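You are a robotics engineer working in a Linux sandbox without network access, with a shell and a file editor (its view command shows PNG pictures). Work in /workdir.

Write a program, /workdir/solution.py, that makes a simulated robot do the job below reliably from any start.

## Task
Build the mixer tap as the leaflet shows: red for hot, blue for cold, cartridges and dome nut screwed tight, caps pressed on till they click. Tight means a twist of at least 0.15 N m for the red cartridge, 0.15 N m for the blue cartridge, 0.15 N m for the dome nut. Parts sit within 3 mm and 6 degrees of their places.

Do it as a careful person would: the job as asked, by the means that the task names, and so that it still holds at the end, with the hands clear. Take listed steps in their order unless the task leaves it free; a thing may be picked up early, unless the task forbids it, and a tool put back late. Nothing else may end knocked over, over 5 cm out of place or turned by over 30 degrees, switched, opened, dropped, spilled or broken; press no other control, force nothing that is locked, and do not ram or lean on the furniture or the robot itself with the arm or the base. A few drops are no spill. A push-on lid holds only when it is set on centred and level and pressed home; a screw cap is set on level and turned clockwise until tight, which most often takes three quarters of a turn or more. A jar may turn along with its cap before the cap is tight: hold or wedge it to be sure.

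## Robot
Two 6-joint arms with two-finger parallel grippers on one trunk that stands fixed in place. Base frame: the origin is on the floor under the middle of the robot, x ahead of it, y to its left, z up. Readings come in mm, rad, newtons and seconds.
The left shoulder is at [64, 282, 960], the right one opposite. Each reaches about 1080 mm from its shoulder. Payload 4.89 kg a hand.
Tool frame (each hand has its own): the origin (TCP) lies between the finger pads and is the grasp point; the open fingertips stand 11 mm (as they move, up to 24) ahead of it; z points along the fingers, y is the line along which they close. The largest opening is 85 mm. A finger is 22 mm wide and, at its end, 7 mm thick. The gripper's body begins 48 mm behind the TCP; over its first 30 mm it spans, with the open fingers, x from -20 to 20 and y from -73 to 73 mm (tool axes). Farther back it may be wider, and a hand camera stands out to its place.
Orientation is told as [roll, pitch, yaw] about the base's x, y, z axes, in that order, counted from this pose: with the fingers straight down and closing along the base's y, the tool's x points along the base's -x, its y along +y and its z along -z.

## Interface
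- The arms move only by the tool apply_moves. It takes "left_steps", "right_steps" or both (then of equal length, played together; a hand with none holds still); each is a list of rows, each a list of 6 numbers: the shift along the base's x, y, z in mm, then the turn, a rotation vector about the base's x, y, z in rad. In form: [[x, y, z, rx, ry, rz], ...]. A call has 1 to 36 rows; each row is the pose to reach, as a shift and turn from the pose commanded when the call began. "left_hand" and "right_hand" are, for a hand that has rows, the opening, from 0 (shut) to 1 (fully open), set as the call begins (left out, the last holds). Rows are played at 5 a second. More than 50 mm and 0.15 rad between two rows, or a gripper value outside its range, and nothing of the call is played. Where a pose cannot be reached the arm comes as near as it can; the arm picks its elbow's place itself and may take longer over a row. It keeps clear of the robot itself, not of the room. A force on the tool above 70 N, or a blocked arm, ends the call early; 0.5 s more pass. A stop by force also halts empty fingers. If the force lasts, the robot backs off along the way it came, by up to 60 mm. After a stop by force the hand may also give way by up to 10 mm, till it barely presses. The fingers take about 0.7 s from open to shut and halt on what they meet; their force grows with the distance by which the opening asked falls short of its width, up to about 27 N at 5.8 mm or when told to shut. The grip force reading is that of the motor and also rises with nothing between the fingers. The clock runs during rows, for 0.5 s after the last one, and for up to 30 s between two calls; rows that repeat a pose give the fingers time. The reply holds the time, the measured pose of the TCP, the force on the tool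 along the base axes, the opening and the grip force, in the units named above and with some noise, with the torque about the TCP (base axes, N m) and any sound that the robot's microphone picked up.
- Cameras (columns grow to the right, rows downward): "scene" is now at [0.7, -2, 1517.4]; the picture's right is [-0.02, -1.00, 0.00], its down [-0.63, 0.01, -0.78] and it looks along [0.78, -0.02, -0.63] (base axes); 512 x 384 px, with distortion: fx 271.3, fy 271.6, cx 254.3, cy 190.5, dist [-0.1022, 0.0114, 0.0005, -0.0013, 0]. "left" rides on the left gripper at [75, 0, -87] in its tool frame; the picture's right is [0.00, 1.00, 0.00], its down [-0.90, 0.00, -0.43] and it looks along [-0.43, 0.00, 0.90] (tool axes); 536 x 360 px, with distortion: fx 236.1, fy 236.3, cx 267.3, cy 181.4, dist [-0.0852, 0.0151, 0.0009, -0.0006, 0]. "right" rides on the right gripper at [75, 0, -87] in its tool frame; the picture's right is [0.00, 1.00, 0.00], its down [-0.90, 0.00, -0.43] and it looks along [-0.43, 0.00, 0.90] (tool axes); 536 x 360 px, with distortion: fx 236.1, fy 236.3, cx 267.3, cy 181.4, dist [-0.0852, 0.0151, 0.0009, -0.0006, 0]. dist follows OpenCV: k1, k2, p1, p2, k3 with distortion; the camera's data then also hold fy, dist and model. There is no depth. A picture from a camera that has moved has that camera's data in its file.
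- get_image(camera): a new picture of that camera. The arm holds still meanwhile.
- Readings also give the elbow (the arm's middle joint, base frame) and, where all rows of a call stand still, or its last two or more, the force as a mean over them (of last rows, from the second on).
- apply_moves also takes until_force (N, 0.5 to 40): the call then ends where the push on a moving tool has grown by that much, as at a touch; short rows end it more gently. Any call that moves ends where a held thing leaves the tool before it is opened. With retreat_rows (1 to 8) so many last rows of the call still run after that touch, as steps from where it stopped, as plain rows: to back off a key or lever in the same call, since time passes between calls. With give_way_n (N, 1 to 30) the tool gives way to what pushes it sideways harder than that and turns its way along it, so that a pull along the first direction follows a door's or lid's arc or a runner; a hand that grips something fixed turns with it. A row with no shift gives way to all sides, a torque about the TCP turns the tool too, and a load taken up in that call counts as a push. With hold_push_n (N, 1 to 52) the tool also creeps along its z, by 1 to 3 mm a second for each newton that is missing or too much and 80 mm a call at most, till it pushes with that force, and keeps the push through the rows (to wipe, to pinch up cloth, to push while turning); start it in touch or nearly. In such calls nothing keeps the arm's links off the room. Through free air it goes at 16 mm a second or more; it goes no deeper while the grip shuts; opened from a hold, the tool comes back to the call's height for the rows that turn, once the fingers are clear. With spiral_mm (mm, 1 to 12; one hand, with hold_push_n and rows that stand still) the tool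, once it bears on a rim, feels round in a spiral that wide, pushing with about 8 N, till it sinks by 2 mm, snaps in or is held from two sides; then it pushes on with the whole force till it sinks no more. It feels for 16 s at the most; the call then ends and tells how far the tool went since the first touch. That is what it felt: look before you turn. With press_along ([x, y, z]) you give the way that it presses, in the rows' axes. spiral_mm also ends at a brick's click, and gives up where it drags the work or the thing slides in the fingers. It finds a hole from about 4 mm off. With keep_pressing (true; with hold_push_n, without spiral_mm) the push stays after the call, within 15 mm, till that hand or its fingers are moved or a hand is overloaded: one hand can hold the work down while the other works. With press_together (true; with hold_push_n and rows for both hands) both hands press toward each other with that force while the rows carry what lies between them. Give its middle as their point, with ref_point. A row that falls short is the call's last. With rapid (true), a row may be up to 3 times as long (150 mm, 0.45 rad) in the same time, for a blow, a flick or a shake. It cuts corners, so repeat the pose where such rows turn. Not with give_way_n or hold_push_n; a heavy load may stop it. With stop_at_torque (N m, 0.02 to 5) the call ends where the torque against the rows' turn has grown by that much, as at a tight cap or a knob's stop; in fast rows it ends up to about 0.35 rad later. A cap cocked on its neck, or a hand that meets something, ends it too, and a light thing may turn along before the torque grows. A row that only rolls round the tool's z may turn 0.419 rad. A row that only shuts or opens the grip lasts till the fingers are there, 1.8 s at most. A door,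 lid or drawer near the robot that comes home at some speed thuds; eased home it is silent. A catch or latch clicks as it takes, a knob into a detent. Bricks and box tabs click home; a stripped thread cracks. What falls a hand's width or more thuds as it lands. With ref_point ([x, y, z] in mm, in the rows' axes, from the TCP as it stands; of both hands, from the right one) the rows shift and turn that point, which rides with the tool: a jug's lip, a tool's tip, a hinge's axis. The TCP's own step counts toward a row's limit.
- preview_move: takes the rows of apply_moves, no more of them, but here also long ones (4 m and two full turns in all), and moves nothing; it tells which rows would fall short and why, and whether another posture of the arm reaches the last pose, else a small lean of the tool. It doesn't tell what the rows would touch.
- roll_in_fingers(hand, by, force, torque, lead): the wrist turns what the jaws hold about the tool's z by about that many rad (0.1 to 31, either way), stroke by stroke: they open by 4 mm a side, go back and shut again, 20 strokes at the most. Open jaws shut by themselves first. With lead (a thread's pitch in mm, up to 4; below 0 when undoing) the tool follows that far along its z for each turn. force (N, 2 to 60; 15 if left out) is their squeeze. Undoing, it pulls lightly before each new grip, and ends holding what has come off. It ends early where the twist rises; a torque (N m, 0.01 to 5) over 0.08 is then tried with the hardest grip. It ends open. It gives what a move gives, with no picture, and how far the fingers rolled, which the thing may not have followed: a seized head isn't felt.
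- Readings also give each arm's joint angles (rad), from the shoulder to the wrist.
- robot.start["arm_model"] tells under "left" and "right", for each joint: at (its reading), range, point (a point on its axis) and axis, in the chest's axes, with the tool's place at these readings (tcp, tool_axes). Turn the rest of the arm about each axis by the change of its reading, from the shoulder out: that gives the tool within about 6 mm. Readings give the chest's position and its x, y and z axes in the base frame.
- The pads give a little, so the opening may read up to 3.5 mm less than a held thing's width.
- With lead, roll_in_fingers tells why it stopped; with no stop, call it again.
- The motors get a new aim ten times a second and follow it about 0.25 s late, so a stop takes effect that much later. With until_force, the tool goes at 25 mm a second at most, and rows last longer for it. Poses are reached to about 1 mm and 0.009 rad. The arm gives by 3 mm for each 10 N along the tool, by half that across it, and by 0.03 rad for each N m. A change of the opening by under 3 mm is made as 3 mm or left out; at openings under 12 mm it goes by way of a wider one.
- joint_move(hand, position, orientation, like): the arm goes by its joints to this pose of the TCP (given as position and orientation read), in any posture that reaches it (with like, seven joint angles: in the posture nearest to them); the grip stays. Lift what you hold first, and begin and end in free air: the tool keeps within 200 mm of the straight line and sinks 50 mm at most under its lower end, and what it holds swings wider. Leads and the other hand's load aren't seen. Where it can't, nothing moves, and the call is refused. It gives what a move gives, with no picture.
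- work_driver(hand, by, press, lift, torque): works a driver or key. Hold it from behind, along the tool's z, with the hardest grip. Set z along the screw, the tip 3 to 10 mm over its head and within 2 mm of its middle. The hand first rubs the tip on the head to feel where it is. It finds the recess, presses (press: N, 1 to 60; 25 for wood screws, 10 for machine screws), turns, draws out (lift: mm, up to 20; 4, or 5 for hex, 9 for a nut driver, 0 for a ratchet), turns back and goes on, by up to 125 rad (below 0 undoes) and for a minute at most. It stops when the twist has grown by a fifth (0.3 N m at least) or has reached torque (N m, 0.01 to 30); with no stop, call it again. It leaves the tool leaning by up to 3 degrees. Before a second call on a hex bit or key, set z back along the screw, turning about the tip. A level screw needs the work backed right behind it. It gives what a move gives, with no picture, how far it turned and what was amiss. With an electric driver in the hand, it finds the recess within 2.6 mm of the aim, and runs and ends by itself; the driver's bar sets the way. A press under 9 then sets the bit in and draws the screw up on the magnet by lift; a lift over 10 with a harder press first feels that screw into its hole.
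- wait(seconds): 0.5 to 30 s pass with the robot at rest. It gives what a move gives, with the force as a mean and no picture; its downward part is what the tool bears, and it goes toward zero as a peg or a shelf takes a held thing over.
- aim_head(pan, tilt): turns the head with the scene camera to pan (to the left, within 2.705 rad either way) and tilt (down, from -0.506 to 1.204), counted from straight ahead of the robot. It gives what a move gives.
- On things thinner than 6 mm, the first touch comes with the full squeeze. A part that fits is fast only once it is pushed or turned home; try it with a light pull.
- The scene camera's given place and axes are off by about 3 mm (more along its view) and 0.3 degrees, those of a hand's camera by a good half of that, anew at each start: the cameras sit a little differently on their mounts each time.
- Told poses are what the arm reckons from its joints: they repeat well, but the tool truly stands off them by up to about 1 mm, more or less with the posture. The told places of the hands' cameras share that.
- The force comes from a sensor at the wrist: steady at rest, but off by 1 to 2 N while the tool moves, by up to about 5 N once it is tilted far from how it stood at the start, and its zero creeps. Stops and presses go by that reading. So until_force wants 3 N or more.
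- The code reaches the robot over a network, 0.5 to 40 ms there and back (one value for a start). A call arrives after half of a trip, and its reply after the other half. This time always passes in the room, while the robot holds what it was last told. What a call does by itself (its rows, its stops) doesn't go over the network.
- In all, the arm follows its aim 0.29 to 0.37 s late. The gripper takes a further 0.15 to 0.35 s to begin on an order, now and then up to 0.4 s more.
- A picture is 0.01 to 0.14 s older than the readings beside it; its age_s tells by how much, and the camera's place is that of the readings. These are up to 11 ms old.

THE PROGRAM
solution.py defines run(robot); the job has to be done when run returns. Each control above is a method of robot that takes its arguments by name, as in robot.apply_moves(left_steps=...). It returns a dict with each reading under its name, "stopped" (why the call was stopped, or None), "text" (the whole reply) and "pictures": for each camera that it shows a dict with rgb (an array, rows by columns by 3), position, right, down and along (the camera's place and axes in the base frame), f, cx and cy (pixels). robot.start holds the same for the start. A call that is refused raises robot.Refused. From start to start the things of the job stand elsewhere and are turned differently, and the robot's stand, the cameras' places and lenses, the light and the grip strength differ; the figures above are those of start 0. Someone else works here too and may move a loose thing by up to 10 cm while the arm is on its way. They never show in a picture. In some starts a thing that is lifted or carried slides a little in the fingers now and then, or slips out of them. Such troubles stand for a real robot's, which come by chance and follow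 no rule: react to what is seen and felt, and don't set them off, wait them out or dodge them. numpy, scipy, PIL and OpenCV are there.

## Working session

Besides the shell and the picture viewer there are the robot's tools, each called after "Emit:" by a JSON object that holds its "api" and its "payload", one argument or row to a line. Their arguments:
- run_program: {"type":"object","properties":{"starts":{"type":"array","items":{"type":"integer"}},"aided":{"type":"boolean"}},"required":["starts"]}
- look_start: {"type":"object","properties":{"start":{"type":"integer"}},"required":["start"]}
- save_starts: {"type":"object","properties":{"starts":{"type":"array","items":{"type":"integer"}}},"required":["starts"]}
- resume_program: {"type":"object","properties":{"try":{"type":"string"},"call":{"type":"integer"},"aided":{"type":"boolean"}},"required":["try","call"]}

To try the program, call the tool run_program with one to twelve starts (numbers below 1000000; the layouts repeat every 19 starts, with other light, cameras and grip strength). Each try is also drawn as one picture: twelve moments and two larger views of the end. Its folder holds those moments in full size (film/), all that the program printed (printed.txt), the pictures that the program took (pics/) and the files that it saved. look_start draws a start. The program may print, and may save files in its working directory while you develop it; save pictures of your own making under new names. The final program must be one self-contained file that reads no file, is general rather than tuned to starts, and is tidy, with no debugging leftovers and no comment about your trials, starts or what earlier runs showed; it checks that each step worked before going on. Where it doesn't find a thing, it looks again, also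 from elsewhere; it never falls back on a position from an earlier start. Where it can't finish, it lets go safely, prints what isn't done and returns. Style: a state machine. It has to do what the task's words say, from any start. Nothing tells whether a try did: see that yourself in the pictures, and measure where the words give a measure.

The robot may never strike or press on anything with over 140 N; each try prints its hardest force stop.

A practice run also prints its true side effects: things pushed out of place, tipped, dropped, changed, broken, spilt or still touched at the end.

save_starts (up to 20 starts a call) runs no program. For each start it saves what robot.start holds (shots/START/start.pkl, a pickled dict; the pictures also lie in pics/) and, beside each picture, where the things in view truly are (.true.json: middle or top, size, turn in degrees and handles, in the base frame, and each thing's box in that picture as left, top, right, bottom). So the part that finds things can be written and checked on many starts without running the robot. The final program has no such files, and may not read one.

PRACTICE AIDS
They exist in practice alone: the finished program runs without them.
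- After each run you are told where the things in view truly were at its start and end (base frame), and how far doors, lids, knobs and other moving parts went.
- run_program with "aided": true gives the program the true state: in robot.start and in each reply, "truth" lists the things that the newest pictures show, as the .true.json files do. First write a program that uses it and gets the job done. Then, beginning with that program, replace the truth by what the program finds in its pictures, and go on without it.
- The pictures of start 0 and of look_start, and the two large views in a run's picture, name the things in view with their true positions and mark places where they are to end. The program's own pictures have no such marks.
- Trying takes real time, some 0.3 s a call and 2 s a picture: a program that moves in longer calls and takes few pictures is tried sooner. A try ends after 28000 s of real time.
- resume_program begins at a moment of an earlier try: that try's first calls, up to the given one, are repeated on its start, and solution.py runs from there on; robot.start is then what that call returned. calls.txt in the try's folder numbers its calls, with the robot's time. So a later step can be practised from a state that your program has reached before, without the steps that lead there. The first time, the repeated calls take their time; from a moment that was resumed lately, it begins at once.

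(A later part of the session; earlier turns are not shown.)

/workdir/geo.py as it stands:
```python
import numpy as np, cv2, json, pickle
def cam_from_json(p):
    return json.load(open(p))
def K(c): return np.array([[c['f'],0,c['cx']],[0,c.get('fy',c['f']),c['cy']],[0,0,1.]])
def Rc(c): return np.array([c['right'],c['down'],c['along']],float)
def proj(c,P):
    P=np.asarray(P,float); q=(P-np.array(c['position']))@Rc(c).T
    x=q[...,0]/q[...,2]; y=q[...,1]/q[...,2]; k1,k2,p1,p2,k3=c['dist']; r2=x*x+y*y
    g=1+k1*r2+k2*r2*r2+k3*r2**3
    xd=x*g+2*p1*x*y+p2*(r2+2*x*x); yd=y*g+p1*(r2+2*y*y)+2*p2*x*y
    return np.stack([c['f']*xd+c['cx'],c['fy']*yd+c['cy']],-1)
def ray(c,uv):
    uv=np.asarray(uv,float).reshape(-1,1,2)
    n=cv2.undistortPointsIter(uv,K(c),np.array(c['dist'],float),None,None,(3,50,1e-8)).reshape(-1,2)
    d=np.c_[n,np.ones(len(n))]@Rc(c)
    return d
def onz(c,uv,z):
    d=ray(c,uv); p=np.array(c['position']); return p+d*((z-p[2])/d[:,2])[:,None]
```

View /tmp/a.png

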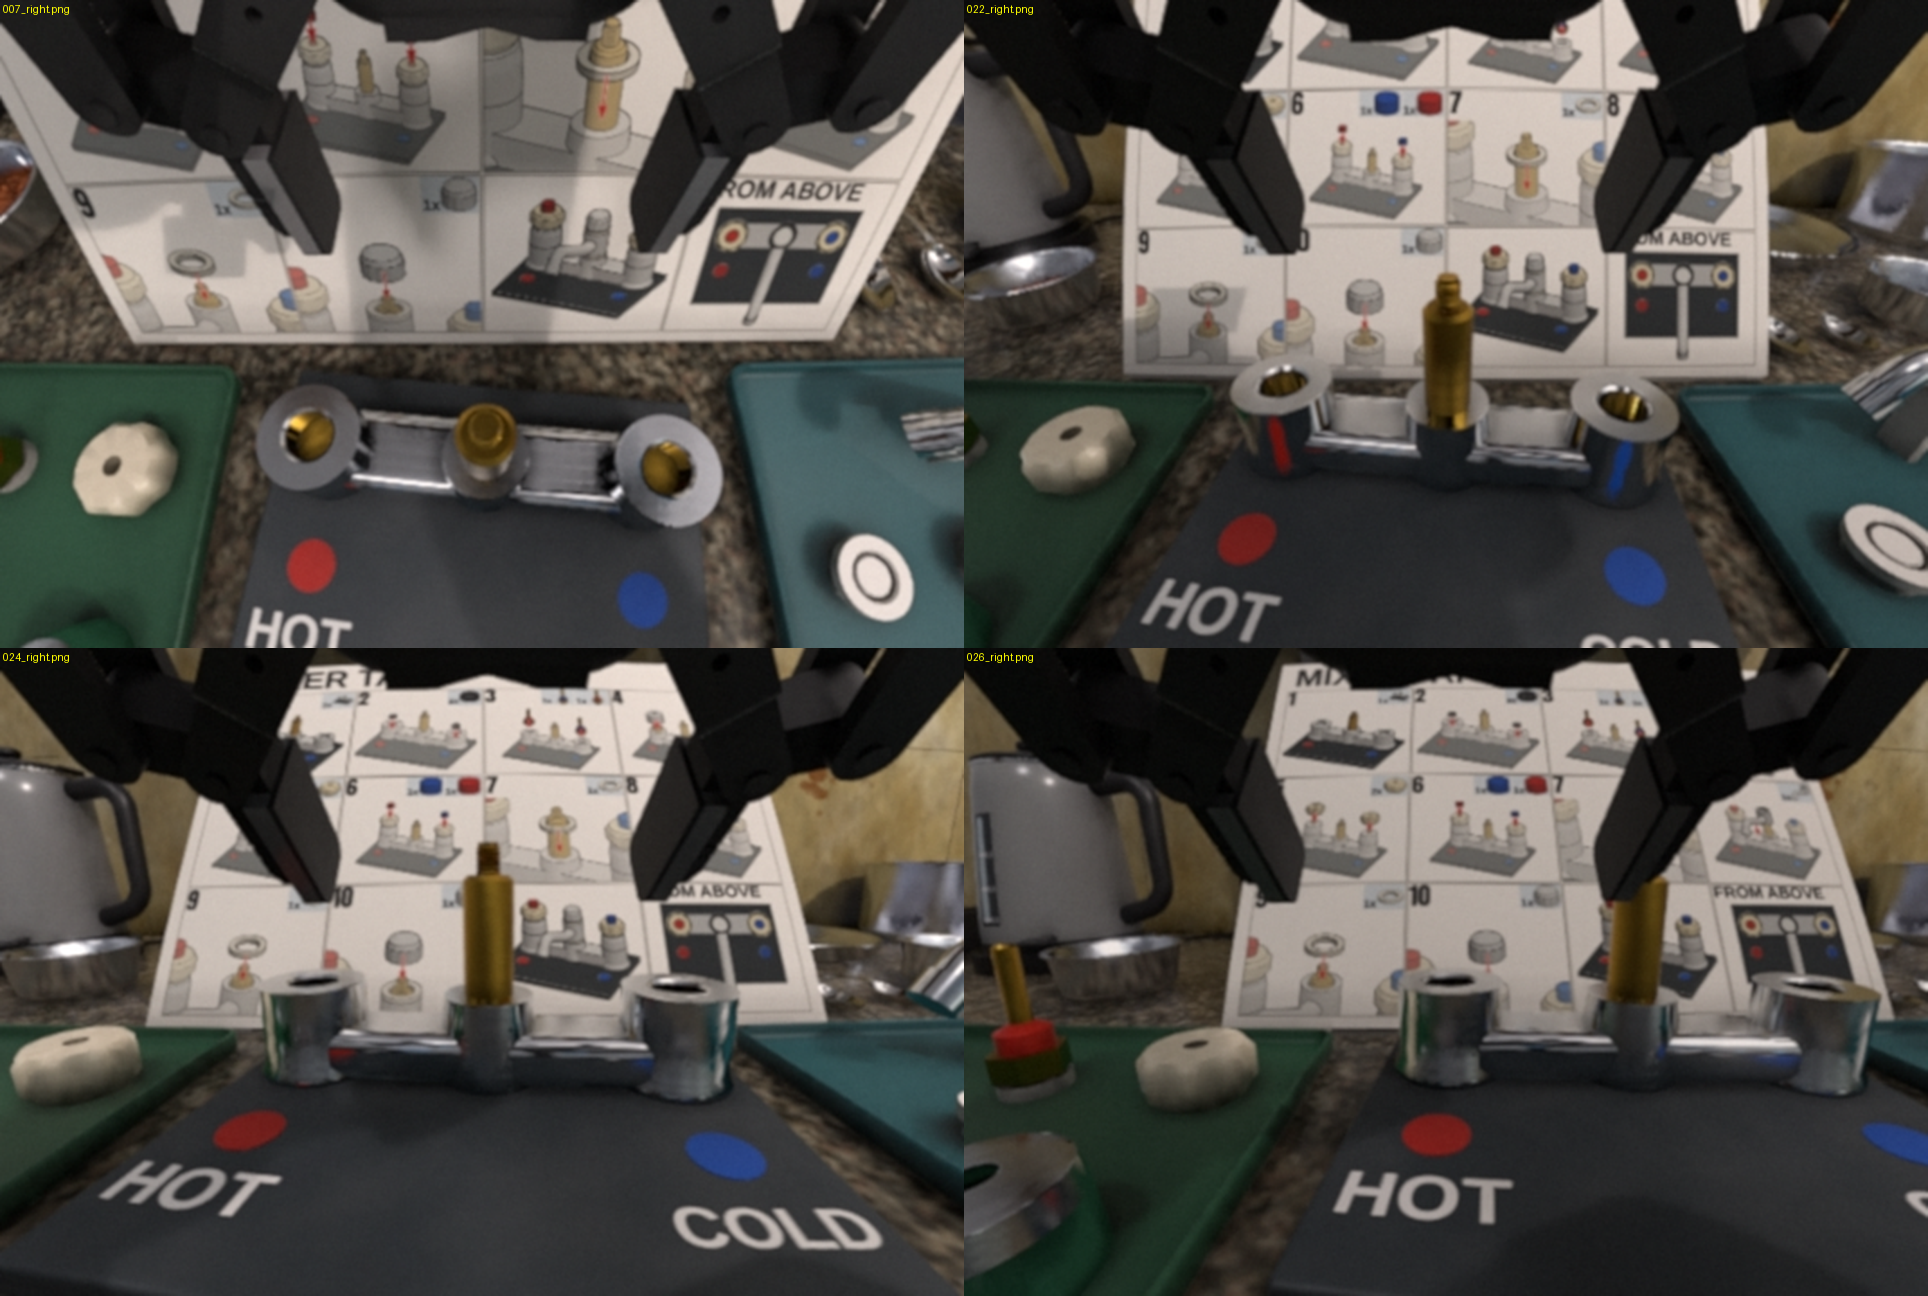

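View /tmp/b.png

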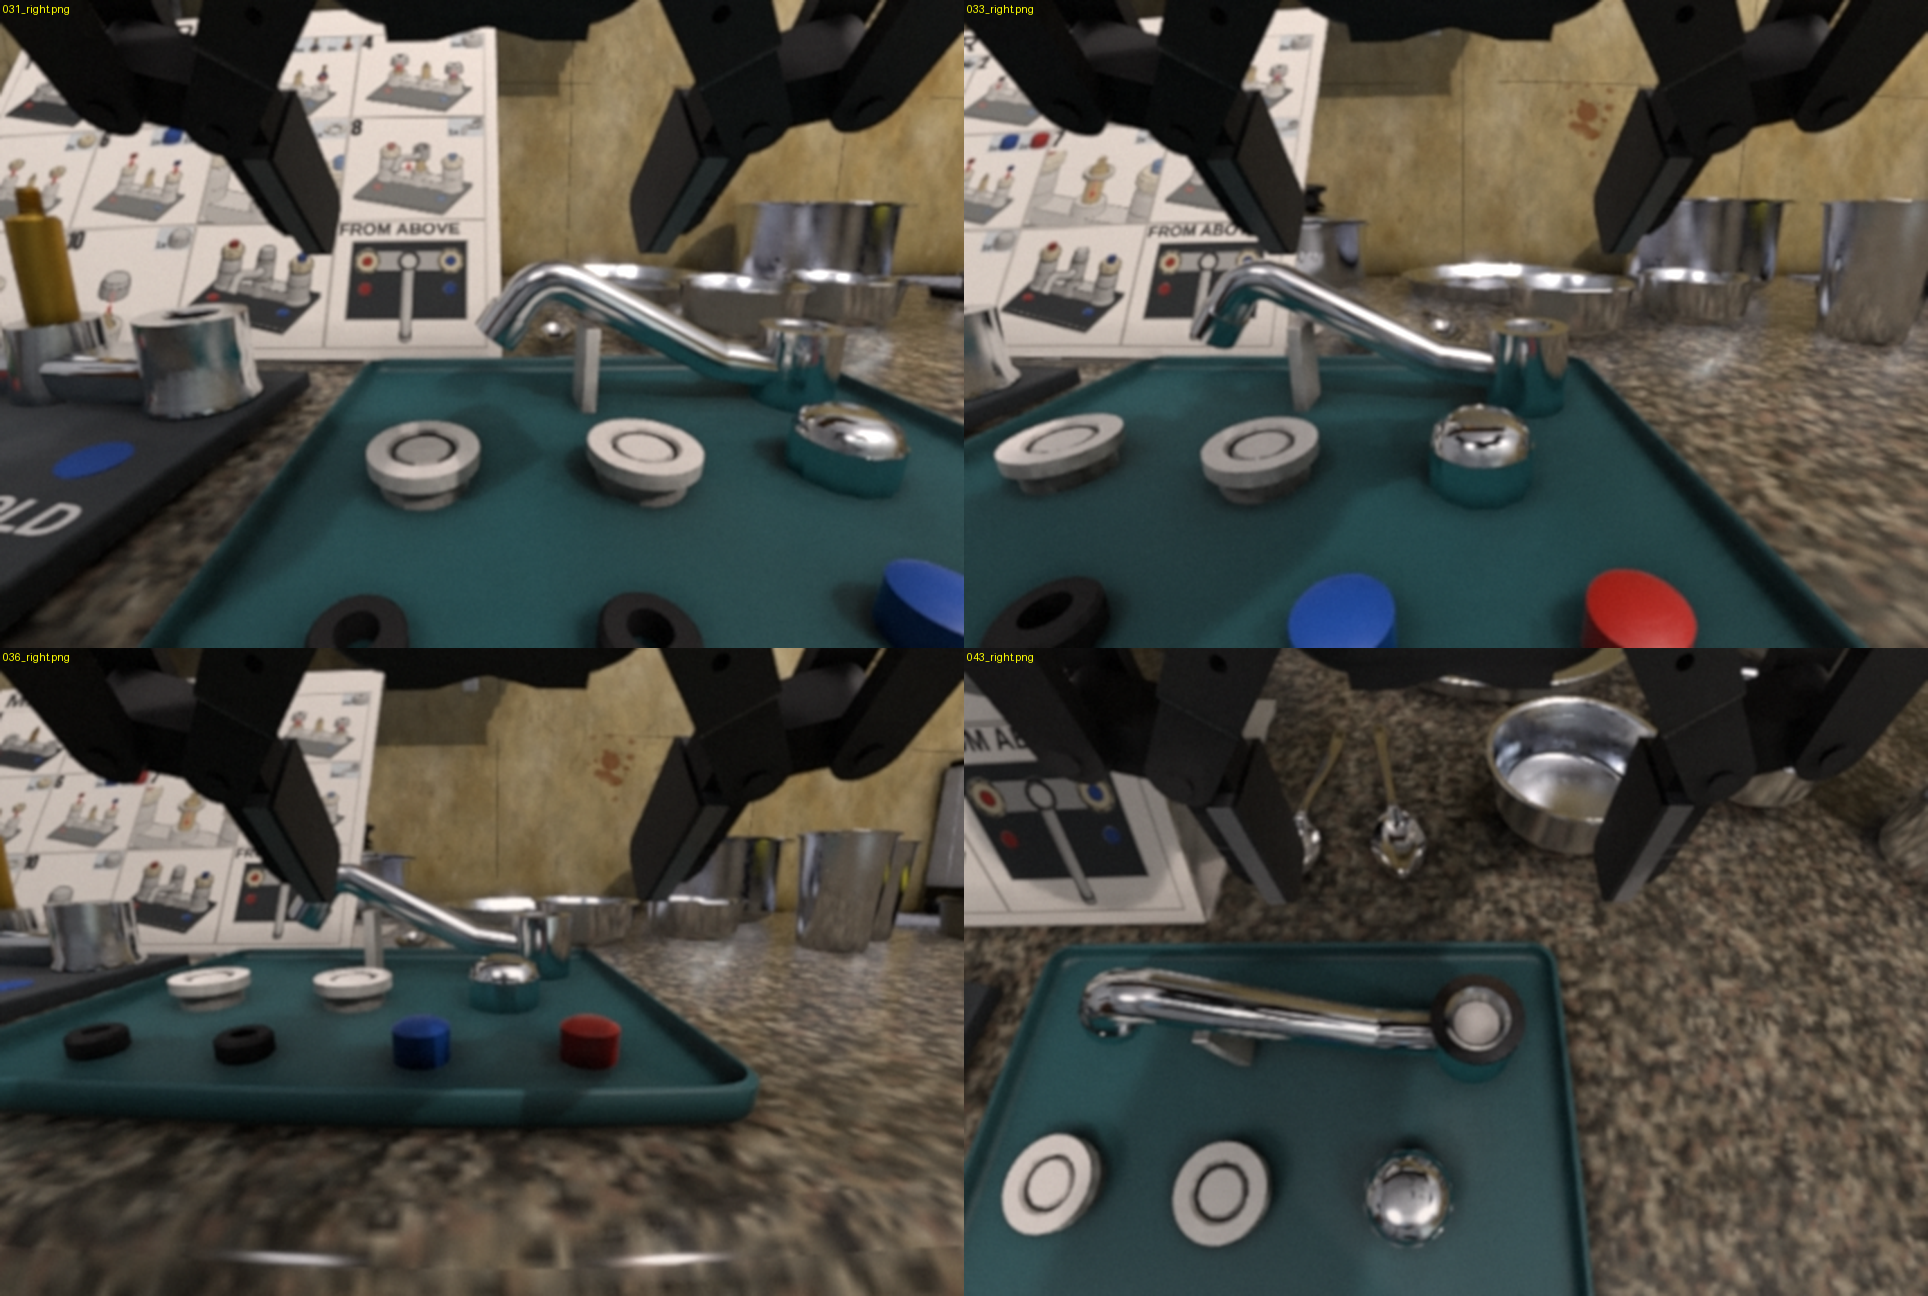

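View /tmp/c.png

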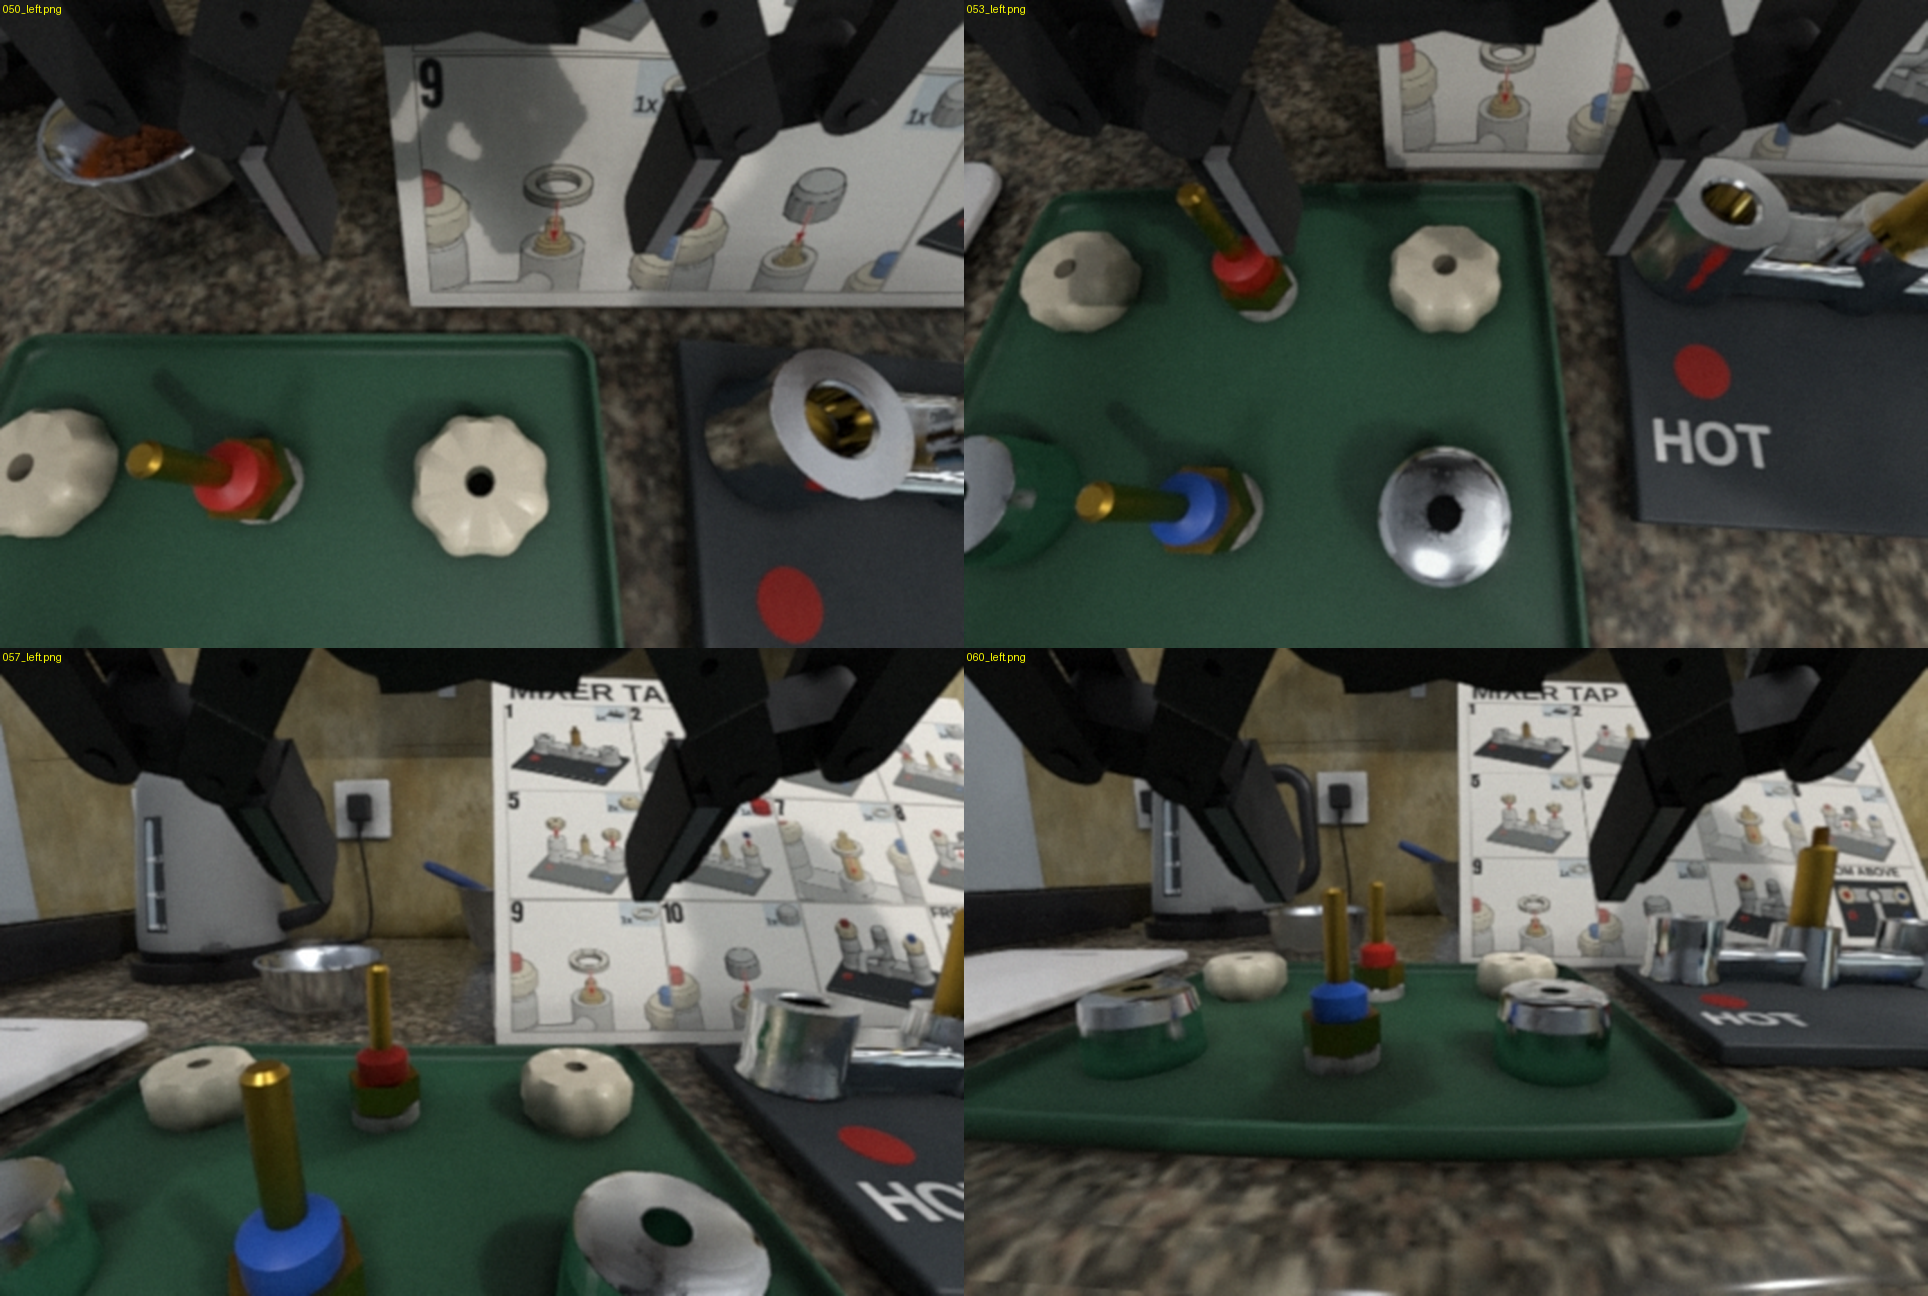

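```bash
cd /workdir; cat > rect.py <<'E'
from geo import *
from PIL import Image
def load(p):
    c=json.load(open(p+'.json')); c['rgb']=np.array(Image.open(p+'.png').convert('RGB')); return c
def side(c,ctr,w,z0,z1,s=8,u=None,gain=1.4):
    ctr=np.array(ctr,float); d=ctr[:2]-np.array(c['position'][:2]); d/=np.linalg.norm(d)
    if u is None: u=np.array([d[1],-d[0]])
    a=np.arange(-w*s,w*s)/s; z=z1-np.arange((z1-z0)*s)/s
    A,Z=np.meshgrid(a,z); P=np.stack([ctr[0]+A*u[0],ctr[1]+A*u[1],Z],-1)
    uv=proj(c,P).astype(np.float32); im=cv2.remap(c['rgb'],uv[...,0],uv[...,1],cv2.INTER_CUBIC)
    im=np.clip(255*(im/255.)**(1/gain),0,255).astype(np.uint8).copy()
    for zz in range(int(np.ceil(z0/5)*5),z1,5):
        r=int((z1-zz)*s)
        for aa in range(-w//5*5,w,5): cv2.circle(im,(int((aa+w)*s),r),1,(255,0,255) if aa else (0,255,255),-1)
        if zz%10==0: cv2.putText(im,str(zz),(0,r+4),0,0.4,(255,255,0),1)
    return im
def top(c,ctr,w,z,s=8,gain=1.4,grid=True,h=None):
    h=h or w
    a=np.arange(-w*s,w*s)/s; b=np.arange(-h*s,h*s)/s; A,B=np.meshgrid(a,b); P=np.stack([ctr[0]-B,ctr[1]-A,A*0+z],-1)
    uv=proj(c,P).astype(np.float32); im=cv2.remap(c['rgb'],uv[...,0],uv[...,1],cv2.INTER_CUBIC)
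    im=np.clip(255*(im/255.)**(1/gain),0,255).astype(np.uint8).copy()
    if grid:
      for bb in range(-h//5*5,h,5):
        for aa in range(-w//5*5,w,5): cv2.circle(im,(int((aa+w)*s),int((bb+h)*s)),1,(255,0,255) if aa and bb else (0,255,255),-1)
    return im
def hcat(ims):
    H=max(i.shape[0] for i in ims); return np.hstack([np.pad(i,((0,H-i.shape[0]),(0,4),(0,0))) for i in ims])
def vcat(ims):
    W=max(i.shape[1] for i in ims); return np.vstack([np.pad(i,((0,4),(0,W-i.shape[1]),(0,0))) for i in ims])
def save(im,p='/tmp/a.png'): Image.fromarray(im).save(p)
E
python3 - <<'E'
from rect import *
P='runs/003_start1/pics/'
L=lambda n:load(P+n)
a=np.radians(-95); ex=np.array([np.cos(a),np.sin(a)]); ey=np.array([-ex[1],ex[0]])
post=np.array([756,-18])+45*ey; print(post)
r1=hcat([side(L('024_right'),post,30,855,975,6),side(L('026_right'),post-75*ex,30,855,975,6),side(L('060_left'),[695,240],25,855,975,6),side(L('060_left'),[695,160],28,855,975,6),side(L('057_left'),[785,160],28,855,975,6)])
r2=hcat([side(L('033_right'),[795,-299],95,855,945,6,u=[0,-1]),side(L('036_right'),[735,-340],22,855,945,6),side(L('038_right'),[735,-200],22,855,945,6)])
save(vcat([r1,r2]))
E
```

```text
[800.82876141 -21.92200842]
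```

View /tmp/a.png

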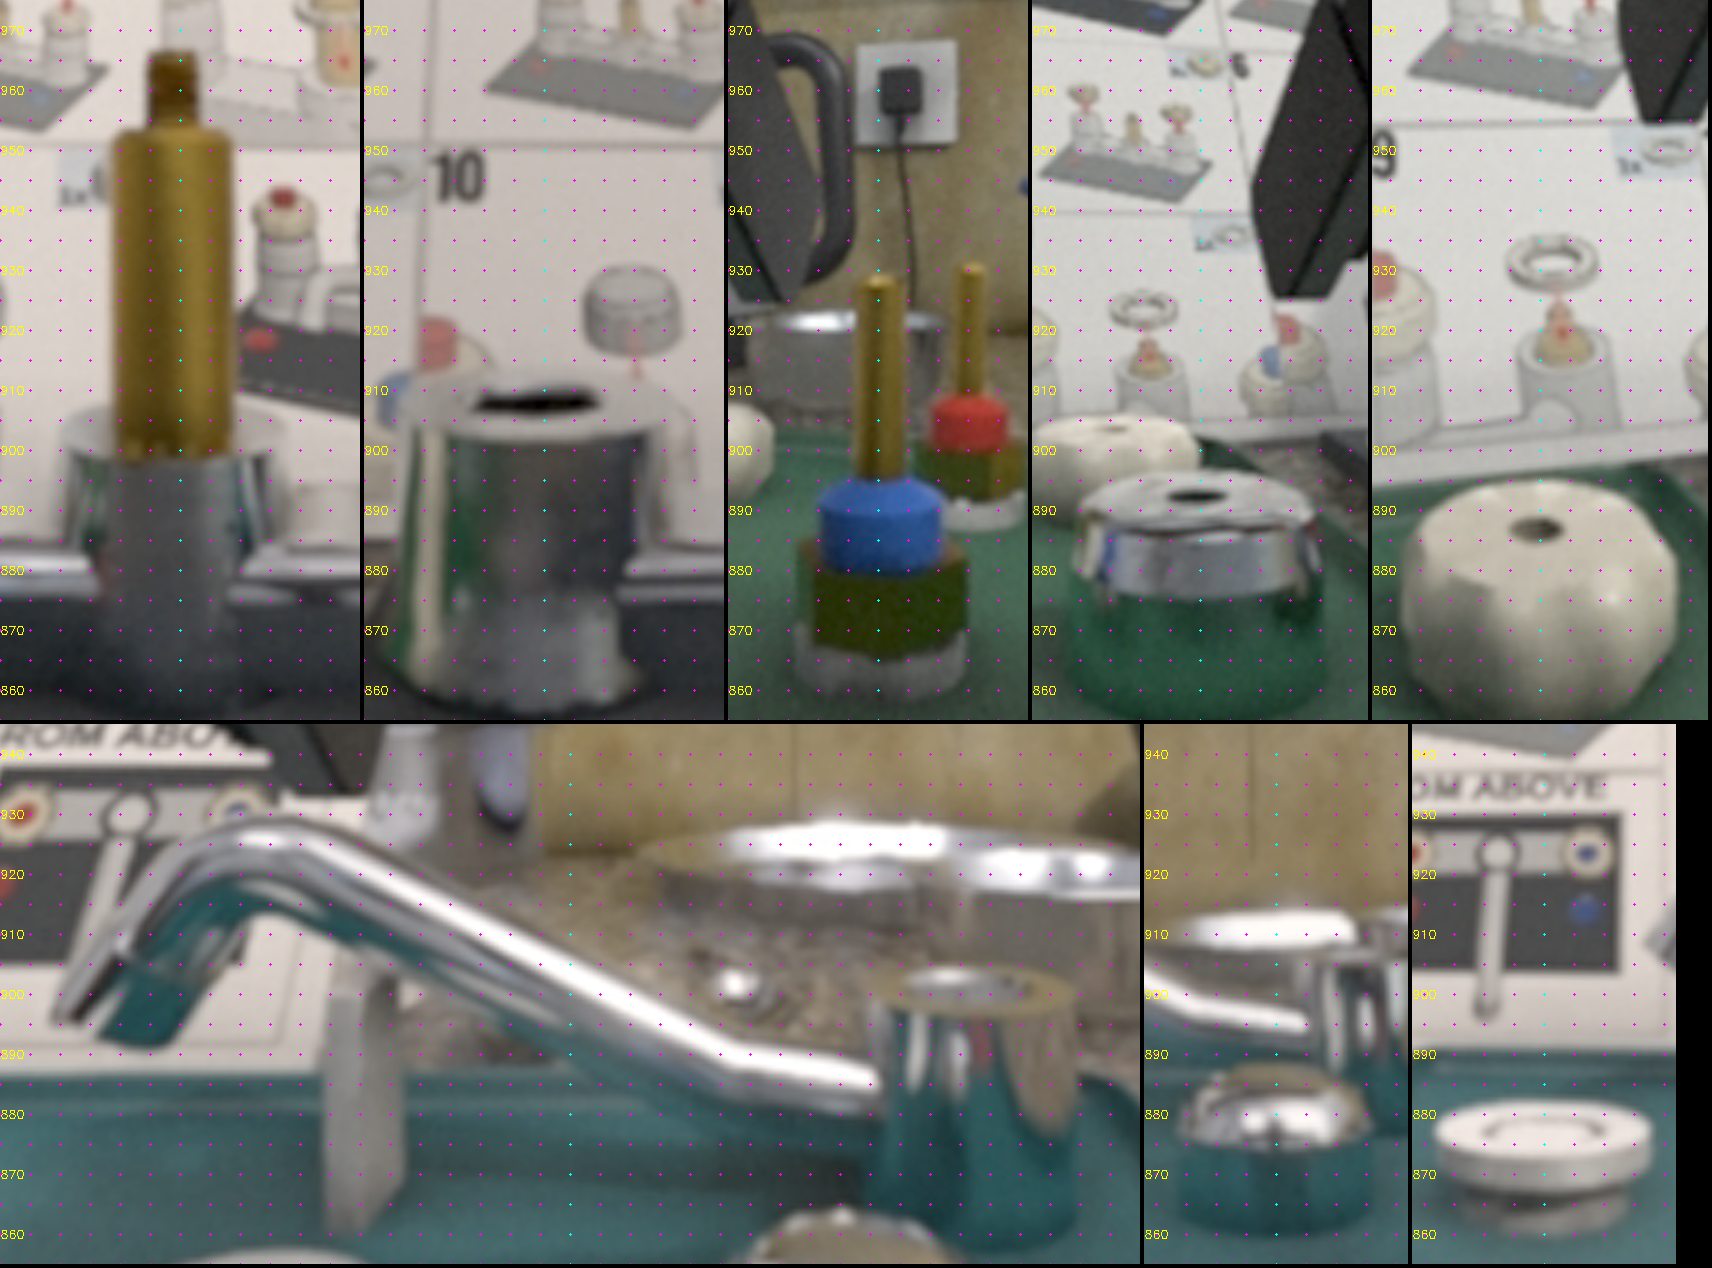

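```bash
cd /workdir; cat > reach.py <<'E'
import json,pickle,numpy as np
for s in range(19):
    T={}
    for c in ['scene','left','right']:
        for t in json.load(open(f'shots/{s}/pics/000_{c}.true.json'))['things']:
            T.setdefault(t['name'],set()).add(tuple(t['centre'][:2]))
            if t['name']=='mixer body': b=t
    a=np.radians(b['yaw']); ex=np.array([np.cos(a),np.sin(a)]); ey=np.array([-ex[1],ex[0]])
    post=np.array(b['centre'][:2])+45*ey
    d=lambda p:(int(np.hypot(p[0]-60,p[1]-420)),int(np.hypot(p[0]-60,p[1]+420)))
    print(s,b['yaw'],post.round(),'hot',d(post-75*ex),'post',d(post),'cold',d(post+75*ex),'seal',[d(p) for p in T['rubber seal']],'handle',[d(p) for p in T['tap handle']], 'red',[d(p) for p in T['red cartridge']])
st=pickle.load(open('shots/0/start.pkl','rb'))
for h in ('left','right'):
    m=st['arm_model'][h]
    for k in m: print(k,m[k])
E
python3 reach.py
```

```text
0 -3.0 [789. -36.] hot (795, 760) post (860, 824) cold (926, 889) seal [(971, 675), (932, 689)] handle [(789, 1037), (834, 938)] red [(808, 986)]
1 -95.0 [801. -22.] hot (832, 884) post (862, 841) cold (897, 802) seal [(909, 638), (869, 654)] handle [(770, 928), (731, 1035)] red [(747, 980)]
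2 -175.0 [ 680. -119.] hot (875, 759) post (821, 689) cold (771, 619) seal [(901, 568), (859, 585)] handle [(731, 860), (681, 968)] red [(701, 912)]
3 -88.0 [801.  80.] hot (784, 935) post (815, 893) cold (851, 856) seal [(802, 692), (837, 666)] handle [(740, 987), (718, 1100)] red [(725, 1042)]
4 -92.0 [ 796. -115.] hot (869, 830) post (909, 796) cold (953, 768) seal [(991, 611), (949, 620)] handle [(752, 967), (809, 869)] red [(777, 916)]
5 -88.0 [767. -65.] hot (815, 824) post (857, 790) cold (904, 762) seal [(909, 627), (951, 616)] handle [(740, 1000), (788, 898)] red [(760, 947)]
6 -89.0 [797.  -8.] hot (816, 882) post (852, 844) cold (893, 811) seal [(909, 638), (869, 654)] handle [(721, 1030), (757, 921)] red [(735, 973)]
7 2.0 [ 654. -160.] hot (780, 579) post (830, 648) cold (884, 719) seal [(951, 569), (995, 565)] handle [(789, 800), (719, 896)] red [(751, 846)]
8 -2.0 [659.  48.] hot (640, 704) post (704, 759) cold (770, 818) seal [(812, 612), (852, 591)] handle [(702, 904), (665, 1017)] red [(679, 959)]
9 -88.0 [752.  20.] hot (762, 860) post (799, 819) cold (841, 784) seal [(839, 603), (800, 626)] handle [(665, 1027), (696, 910)] red [(676, 967)]
10 -88.0 [788. -12.] hot (808, 871) post (846, 834) cold (889, 802) seal [(909, 638), (869, 654)] handle [(770, 928), (731, 1035)] red [(747, 980)]
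11 -84.0 [711. -10.] hot (734, 804) post (780, 768) cold (829, 738) seal [(851, 584), (893, 568)] handle [(723, 889), (682, 1001)] red [(698, 944)]
12 -93.0 [765. -68.] hot (820, 827) post (857, 787) cold (899, 753) seal [(946, 626), (905, 639)] handle [(740, 1000), (788, 898)] red [(760, 947)]
13 -93.0 [857. -30.] hot (884, 925) post (915, 887) cold (951, 853) seal [(905, 702), (943, 686)] handle [(770, 1052), (809, 949)] red [(786, 998)]
14 -92.0 [843.  33.] hot (845, 946) post (873, 904) cold (906, 867) seal [(903, 701), (868, 722)] handle [(776, 1106), (802, 998)] red [(785, 1051)]
15 175.0 [730. -86.] hot (904, 813) post (839, 748) cold (777, 685) seal [(925, 627), (885, 643)] handle [(760, 913), (720, 1021)] red [(736, 965)]
16 -93.0 [829. -63.] hot (874, 885) post (908, 847) cold (947, 815) seal [(1001, 669), (961, 680)] handle [(825, 932), (788, 1038)] red [(803, 983)]
17 -96.0 [ 796. -127.] hot (880, 829) post (916, 792) cold (957, 760) seal [(943, 627), (985, 618)] handle [(801, 869), (743, 967)] red [(768, 916)]
18 -93.0 [857. -18.] hot (879, 931) post (909, 892) cold (944, 857) seal [(899, 697), (936, 680)] handle [(781, 1071), (817, 968)] red [(795, 1017)]
at [-0.02845, 0.01606, 0.0, 1.55963, 1.57446, 1.5708, -0.02862]
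range [[-2.96706, 2.96706], [-1.65806, 1.95477], [0.0, 0.0], [0.03491, 2.86234], [-1.15192, 4.76475], [-2.96706, 2.96706], [-3.05433, 3.05433]]
point [[60.0, 420.0, 0.0], [63.9, 282.1, 0.0], [63.9, 282.1, 0.0], [67.0, 413.2, 424.9], [458.9, 424.3, 423.1], [462.5, 297.4, 423.1], [562.3, 300.2, 322.9]]
axis [[0.0, 0.0, -1.0], [-0.0284, 0.9996, 0.0], [0.0, 0.0, 0.0], [-0.0284, 0.9996, 0.0], [0.0284, -0.9996, 0.0], [0.9996, 0.0284, -0.0011], [0.0011, 0.0, 1.0]]
slides [False, False, False, False, False, False, False]
tcp [562.1, 300.2, 180.9]
tool_axes [[-1.0, 0.0003, 0.0011], [0.0003, 1.0, 0.0], [-0.0011, 0.0, -1.0]]
at [0.01798, 0.11903, 0.0, 1.39714, 1.51687, 1.5708, 0.01815]
range [[-2.96706, 2.96706], [-1.65806, 1.95477], [0.0, 0.0], [0.03491, 2.86234], [-1.15192, 4.76475], [-2.96706, 2.96706], [-3.05433, 3.05433]]
point [[60.0, -420.0, 0.0], [57.5, -282.0, 0.0], [57.5, -282.0, 0.0], [110.3, -412.1, 422.0], [501.7, -405.1, 443.4], [499.4, -278.1, 443.4], [599.5, -276.3, 343.5]]
axis [[0.0, 0.0, 1.0], [-0.0179, 0.9998, 0.0], [0.0, 0.0, 0.0], [-0.0179, 0.9998, 0.0], [0.0179, -0.9998, 0.0], [-0.9998, -0.0179, -0.0007], [0.0007, 0.0, -1.0]]
slides [False, False, False, False, False, False, False]
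tcp [599.6, -276.3, 201.4]
tool_axes [[-1.0, 0.0003, -0.0007], [0.0003, 1.0, 0.0], [0.0007, 0.0, -1.0]]
```

```bash
cd /workdir; cat > ba.py <<'E'
from rect import *
import glob
from scipy.optimize import least_squares
from scipy.spatial.transform import Rotation as Rot
from scipy import ndimage as ni
def samp(c,P,img=None):
    uv=proj(c,P).astype(np.float32); sh=uv.shape[:-1]; uv=uv.reshape(-1,uv.shape[-2],2)
    return cv2.remap(c['rgb'].astype(np.float32) if img is None else img,uv[...,0],uv[...,1],cv2.INTER_LINEAR,borderValue=np.nan).reshape(*sh,-1)
def dot(c,xy,z,col):
    for it in range(3):
        a=np.arange(-16,16.1,.25);A,B=np.meshgrid(a,a); P=np.stack([xy[0]+A,xy[1]+B,A*0+z],-1)
        I=samp(c,P)
        if np.isnan(I).any(): return None
        m=I[...,0]-I[...,1] if col=='r' else I[...,2]-I[...,0]
        lo,hi=np.percentile(m,[30,90])
        if hi-lo<20: return None
        w=np.clip((m-lo)/(hi-lo)*2.5-.75,0,1); l,n=ni.label(w>0); k=np.argmax(np.bincount(l.ravel())[1:])+1; w*=l==k
        xy=np.array(xy)+[(w*A).sum()/w.sum(),(w*B).sum()/w.sum()]
    return proj(c,[*xy,z]),2*np.sqrt(w.sum()/16/np.pi),xy
def corr(c,x):
    R=Rc(c).T; d=dict(c); d['position']=np.array(c['position'])+R@x[:3]; R2=R@Rot.from_rotvec(x[3:]*1e-3).as_matrix()
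    d['right'],d['down'],d['along']=R2.T; return d
if __name__=='__main__':
  a=np.radians(-95); ex=np.array([np.cos(a),np.sin(a)]); ey=np.array([-ex[1],ex[0]]); ctr=np.array([756,-18])
  obs=[]
  for f in sorted(glob.glob('runs/003_start1/pics/*right.png')):
    c=load(f[:-4])
    for k,col in enumerate('rb'):
        r=dot(c,ctr+(150*k-75)*ex-10*ey,868,col)
        if r and 18<r[1]<22: obs.append((c,k,r[0])); print(f[-13:],col,r[1].round(2),r[2].round(2))
  def res(x):
    return np.concatenate([proj(corr(c,x[:6]),[*x[6+2*k:8+2*k],x[10]])-uv for c,k,uv in obs]+[x[:6]/[2,2,2,3,3,3]*0.1])
  s=least_squares(res,np.r_[np.zeros(6),755,57,740,-92,868],loss='soft_l1',f_scale=.3); print(s.x.round(2),np.linalg.norm(s.x[6:8]-s.x[8:10])); print(s.fun.round(2))
  x=s.x; ex=(x[8:10]-x[6:8])/np.linalg.norm(x[6:8]-x[8:10]); ey=np.array([-ex[1],ex[0]]); mid=(x[6:8]+x[8:10])/2; print(mid,np.degrees(np.arctan2(ex[1],ex[0])))
  def ring(c,xy,z,r,n=48,sp=2.5):
    a=np.arange(n)*2*np.pi/n; rr=r+np.arange(-sp,sp+.01,.1)
    P=np.stack([xy[0]+np.outer(np.cos(a),rr),xy[1]+np.outer(np.sin(a),rr),np.full((n,len(rr)),z)],-1)
    I=samp(c,P); g=np.linalg.norm(ni.gaussian_filter1d(np.nan_to_num(I),4,axis=1,order=1),axis=2); k=g.argmax(1)
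    ok=(k>2)&(k<len(rr)-3)&(g.max(1)>1)
    return proj(c,P[np.arange(n),k])[ok]
  cs=[corr(load('runs/003_start1/pics/%03d_right'%n),x[:6]) for n in (5,7,12,14,17,19,22)]
  for name,u,z,r in (('hot',-75,908,24),('cold',75,908,24),('hotb',-75,908,11),('coldb',75,908,11),('post',0,952,10),('stud',0,965,4)):
    p=np.r_[mid+u*ex+55*ey,z,r]
    for it in range(3):
        E=[(c,ring(c,p[:2],p[2],p[3],sp=2.5 if it==0 else 1.5)) for c in cs]
        f=lambda p:np.concatenate([np.linalg.norm(onz(c,e,p[2])[:,:2]-p[:2],axis=1)-p[3] for c,e in E if len(e)])
        s=least_squares(f,p,loss='cauchy',f_scale=.3); p=s.x
    print(name,np.round([(p[:2]-mid)@ex,(p[:2]-mid)@ey,p[2],p[3]],2),np.median(abs(s.fun)).round(2))
E
python3 ba.py
```

```text
000_right.png b 21.85 [735.38 -89.37]
[ -0.     0.    -0.    -0.    -0.     0.   755.    57.   737.3  -89.2
 865.81] 147.26561585124327
[-0.  0. -0.  0. -0. -0. -0.  0.]
[746.15239546 -16.09931803] -96.90124763001263
hot [-75.08  55.84 905.23  23.6 ] 0.46
cold [ 78.    58.11 902.58  24.06] 0.38
hotb [-76.38  55.77 905.71  10.23] 0.54
coldb [ 74.13  50.32 910.38   9.78] 0.41
post [-4.2000e-01  5.4040e+01  9.5125e+02  9.8500e+00] 0.63
stud [-9.200e-01  5.272e+01  9.654e+02  3.690e+00] 0.44
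```

```bash
cd /workdir; sed -i 's/18<r\[1\]<22/20<r[1]<25/; s/-10\*ey,868/-17*ey,868/; s/u\*ex+55\*ey/u*ex+60*ey/' ba.py; python3 ba.py
```

```text
000_right.png b 21.85 [735.38 -89.37]
005_right.png r 22.58 [745.51  60.66]
005_right.png b 22.65 [731.95 -92.21]
007_right.png r 22.72 [744.43  60.06]
007_right.png b 22.67 [730.68 -92.63]
009_right.png r 22.75 [744.5   59.82]
009_right.png b 22.66 [730.77 -93.  ]
012_right.png r 22.84 [743.79  62.05]
014_right.png r 22.7 [744.83  64.04]
014_right.png b 22.64 [731.16 -88.99]
017_right.png r 22.56 [742.46  59.28]
017_right.png b 22.59 [728.61 -93.44]
019_right.png r 22.64 [745.41  60.62]
019_right.png b 22.74 [731.88 -92.46]
022_right.png r 23.01 [748.16  61.29]
022_right.png b 23.01 [734.25 -93.2 ]
024_right.png r 23.72 [752.18  63.87]
024_right.png b 23.81 [738.09 -95.46]
026_right.png r 23.9 [752.56  59.26]
029_right.png b 23.67 [737.26 -90.21]
031_right.png b 23.78 [738.11 -81.54]
038_right.png b 23.4 [747.38 -78.44]
[ 7.3000e-01 -7.0000e-01  4.0000e-01 -1.0000e-01  1.1500e+00  5.9200e+00
  7.4489e+02  6.0080e+01  7.3075e+02 -8.9110e+01  8.7270e+02] 149.8614813809432
[ 0.09  0.07 -0.22  0.16 -0.16  0.04  0.31  0.05 -0.01 -0.06  0.52  0.02
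  0.31 -0.14  0.14  0.11  0.08 -0.07  0.19  0.09 -0.13 -0.18 -0.02  0.23
 -0.1   0.28  0.07  0.11  0.04 -0.45 -0.18 -0.38 -0.21 -0.22  0.04  0.17
 -0.27  0.03  0.23  0.38 -0.43 -0.24 -0.01 -0.07  0.04 -0.03  0.02 -0.
  0.04  0.2 ]
[737.82122233 -14.51545322] -95.41311168443926
hot [-74.71  56.36 909.62  24.16] 0.34
cold [ 75.96  56.72 909.    23.98] 0.47
hotb [-75.21  55.8  907.86  10.31] 0.31
coldb [ 74.6   55.28 909.97   9.95] 0.28
post [-1.1000e-01  5.8420e+01  9.5114e+02  8.7400e+00] 0.49
stud [6.0000e-01 6.0670e+01 9.6463e+02 3.3600e+00] 0.46
```

```bash
cd /workdir; cat > lib0.py <<'E'
import numpy as np, json, cv2
from scipy.spatial.transform import Rotation as Rot
R0=np.diag([-1.,1,-1])
def ori(yaw,tilt=0): return Rot.from_euler('yz',[-tilt,yaw]).as_matrix()@R0
class Rig:
    def __init__(s,robot): s.r=robot; s.st=robot.start
    def pose(s,h): return np.array(s.st[h+'_position'],float),Rot.from_euler('xyz',s.st[h+'_orientation']).as_matrix()@R0
    def call(s,name,**kw):
        r=getattr(s.r,name)(**kw)
        if 'left_position' in r: s.st=r
        return r
    def show(s,h,tag=''):
        r=s.st; extra=[l for l in r['text'].split('\n') if not l.startswith(('left_','right_','t:','chest','head','left joints','right joints'))]
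        print(tag,r['t'],r[h+'_position'],r[h+'_orientation'],'F',r[h+'_ft_force'],'T',r[h+'_wrist_torque'],'w',r[h+'_grip_width'],r[h+'_grip_force'],r['stopped'],extra)
    def go(s,h,pos,R=None,step=30,hold=1,w=None,**kw):
        p,Ra=s.pose(h); d=np.array(pos,float)-p; rv=np.zeros(3) if R is None else Rot.from_matrix(R@Ra.T).as_rotvec()
        n=int(max(1,np.ceil(np.linalg.norm(d)/step),np.ceil(np.linalg.norm(rv)/0.13)))
        rows=[list(map(float,np.r_[d,rv]*(i+1)/n)) for i in range(n)]; rows+=[rows[-1]]*hold
        if w is not None: kw[h+'_hand']=w/85
        return s.call('apply_moves',**{h+'_steps':rows},**kw)
    def grip(s,h,w,n=1): return s.call('apply_moves',**{h+'_steps':[[0]*6]*n,h+'_hand':w/85})
    def pic(s,h): return s.r.get_image(camera=h)['pictures'][h]
E
cp lib0.py solution.py; cat >> solution.py <<'E'
def run(robot):
    g=Rig(robot); h='left'
    g.go('right',[500,-350,1150],ori(0))
    a=np.radians(-2); ex=np.array([np.cos(a),np.sin(a),0]); ey=np.array([-ex[1],ex[0],0]); c=np.array([657,3,0.])
    g.go(h,c+[0,0,1050],ori(0))
    for u,v in ((0,39),(-75,39),(75,39),(0,0)):
        for yaw in ((0.9,-0.6,-2.1) if u<50 else (-2.1,-3.0,-1.7)):
            R=ori(yaw); p=c+u*ex+v*ey-75*R[:,0]+[0,0,990]
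            g.go(h,p,R,hold=2); g.show(h,str(p.round(1))); g.pic(h)
        g.go(h,c+[0,0,1000],ori(-1.0))
    P=c-30*ey+[0,0,960]
    g.go(h,P+[0,0,40],ori(0),w=0)
    g.go(h,P,ori(0),hold=2); g.show(h,'target'+str(P))
    for i in range(4): g.go(h,P,ori(0),hold=0); g.show(h,'corr')
    g.pic(h)
    for i in range(6): g.call('apply_moves',left_steps=[[0.3,0,0,0,0,0]]); g.show(h,'+.3')
    for i in range(6): g.call('apply_moves',left_steps=[[0,0,-5,0,0,0]]); g.show(h,'-5')
    for w in (0,20,35,46,85):
        g.go(h,P-[0,0,50],ori(0),w=w,hold=5)
        g.go(h,P-[0,0,85],ori(0),step=1.2,until_force=3); g.show(h,'touch%d'%w)
        g.call('wait',seconds=0.6); g.show(h,'wait')
        g.go(h,P-[0,0,50],ori(0))
    g.go(h,P+[0,0,50],ori(0))
    print(g.st.keys())
E
```

```text
(no output)
```

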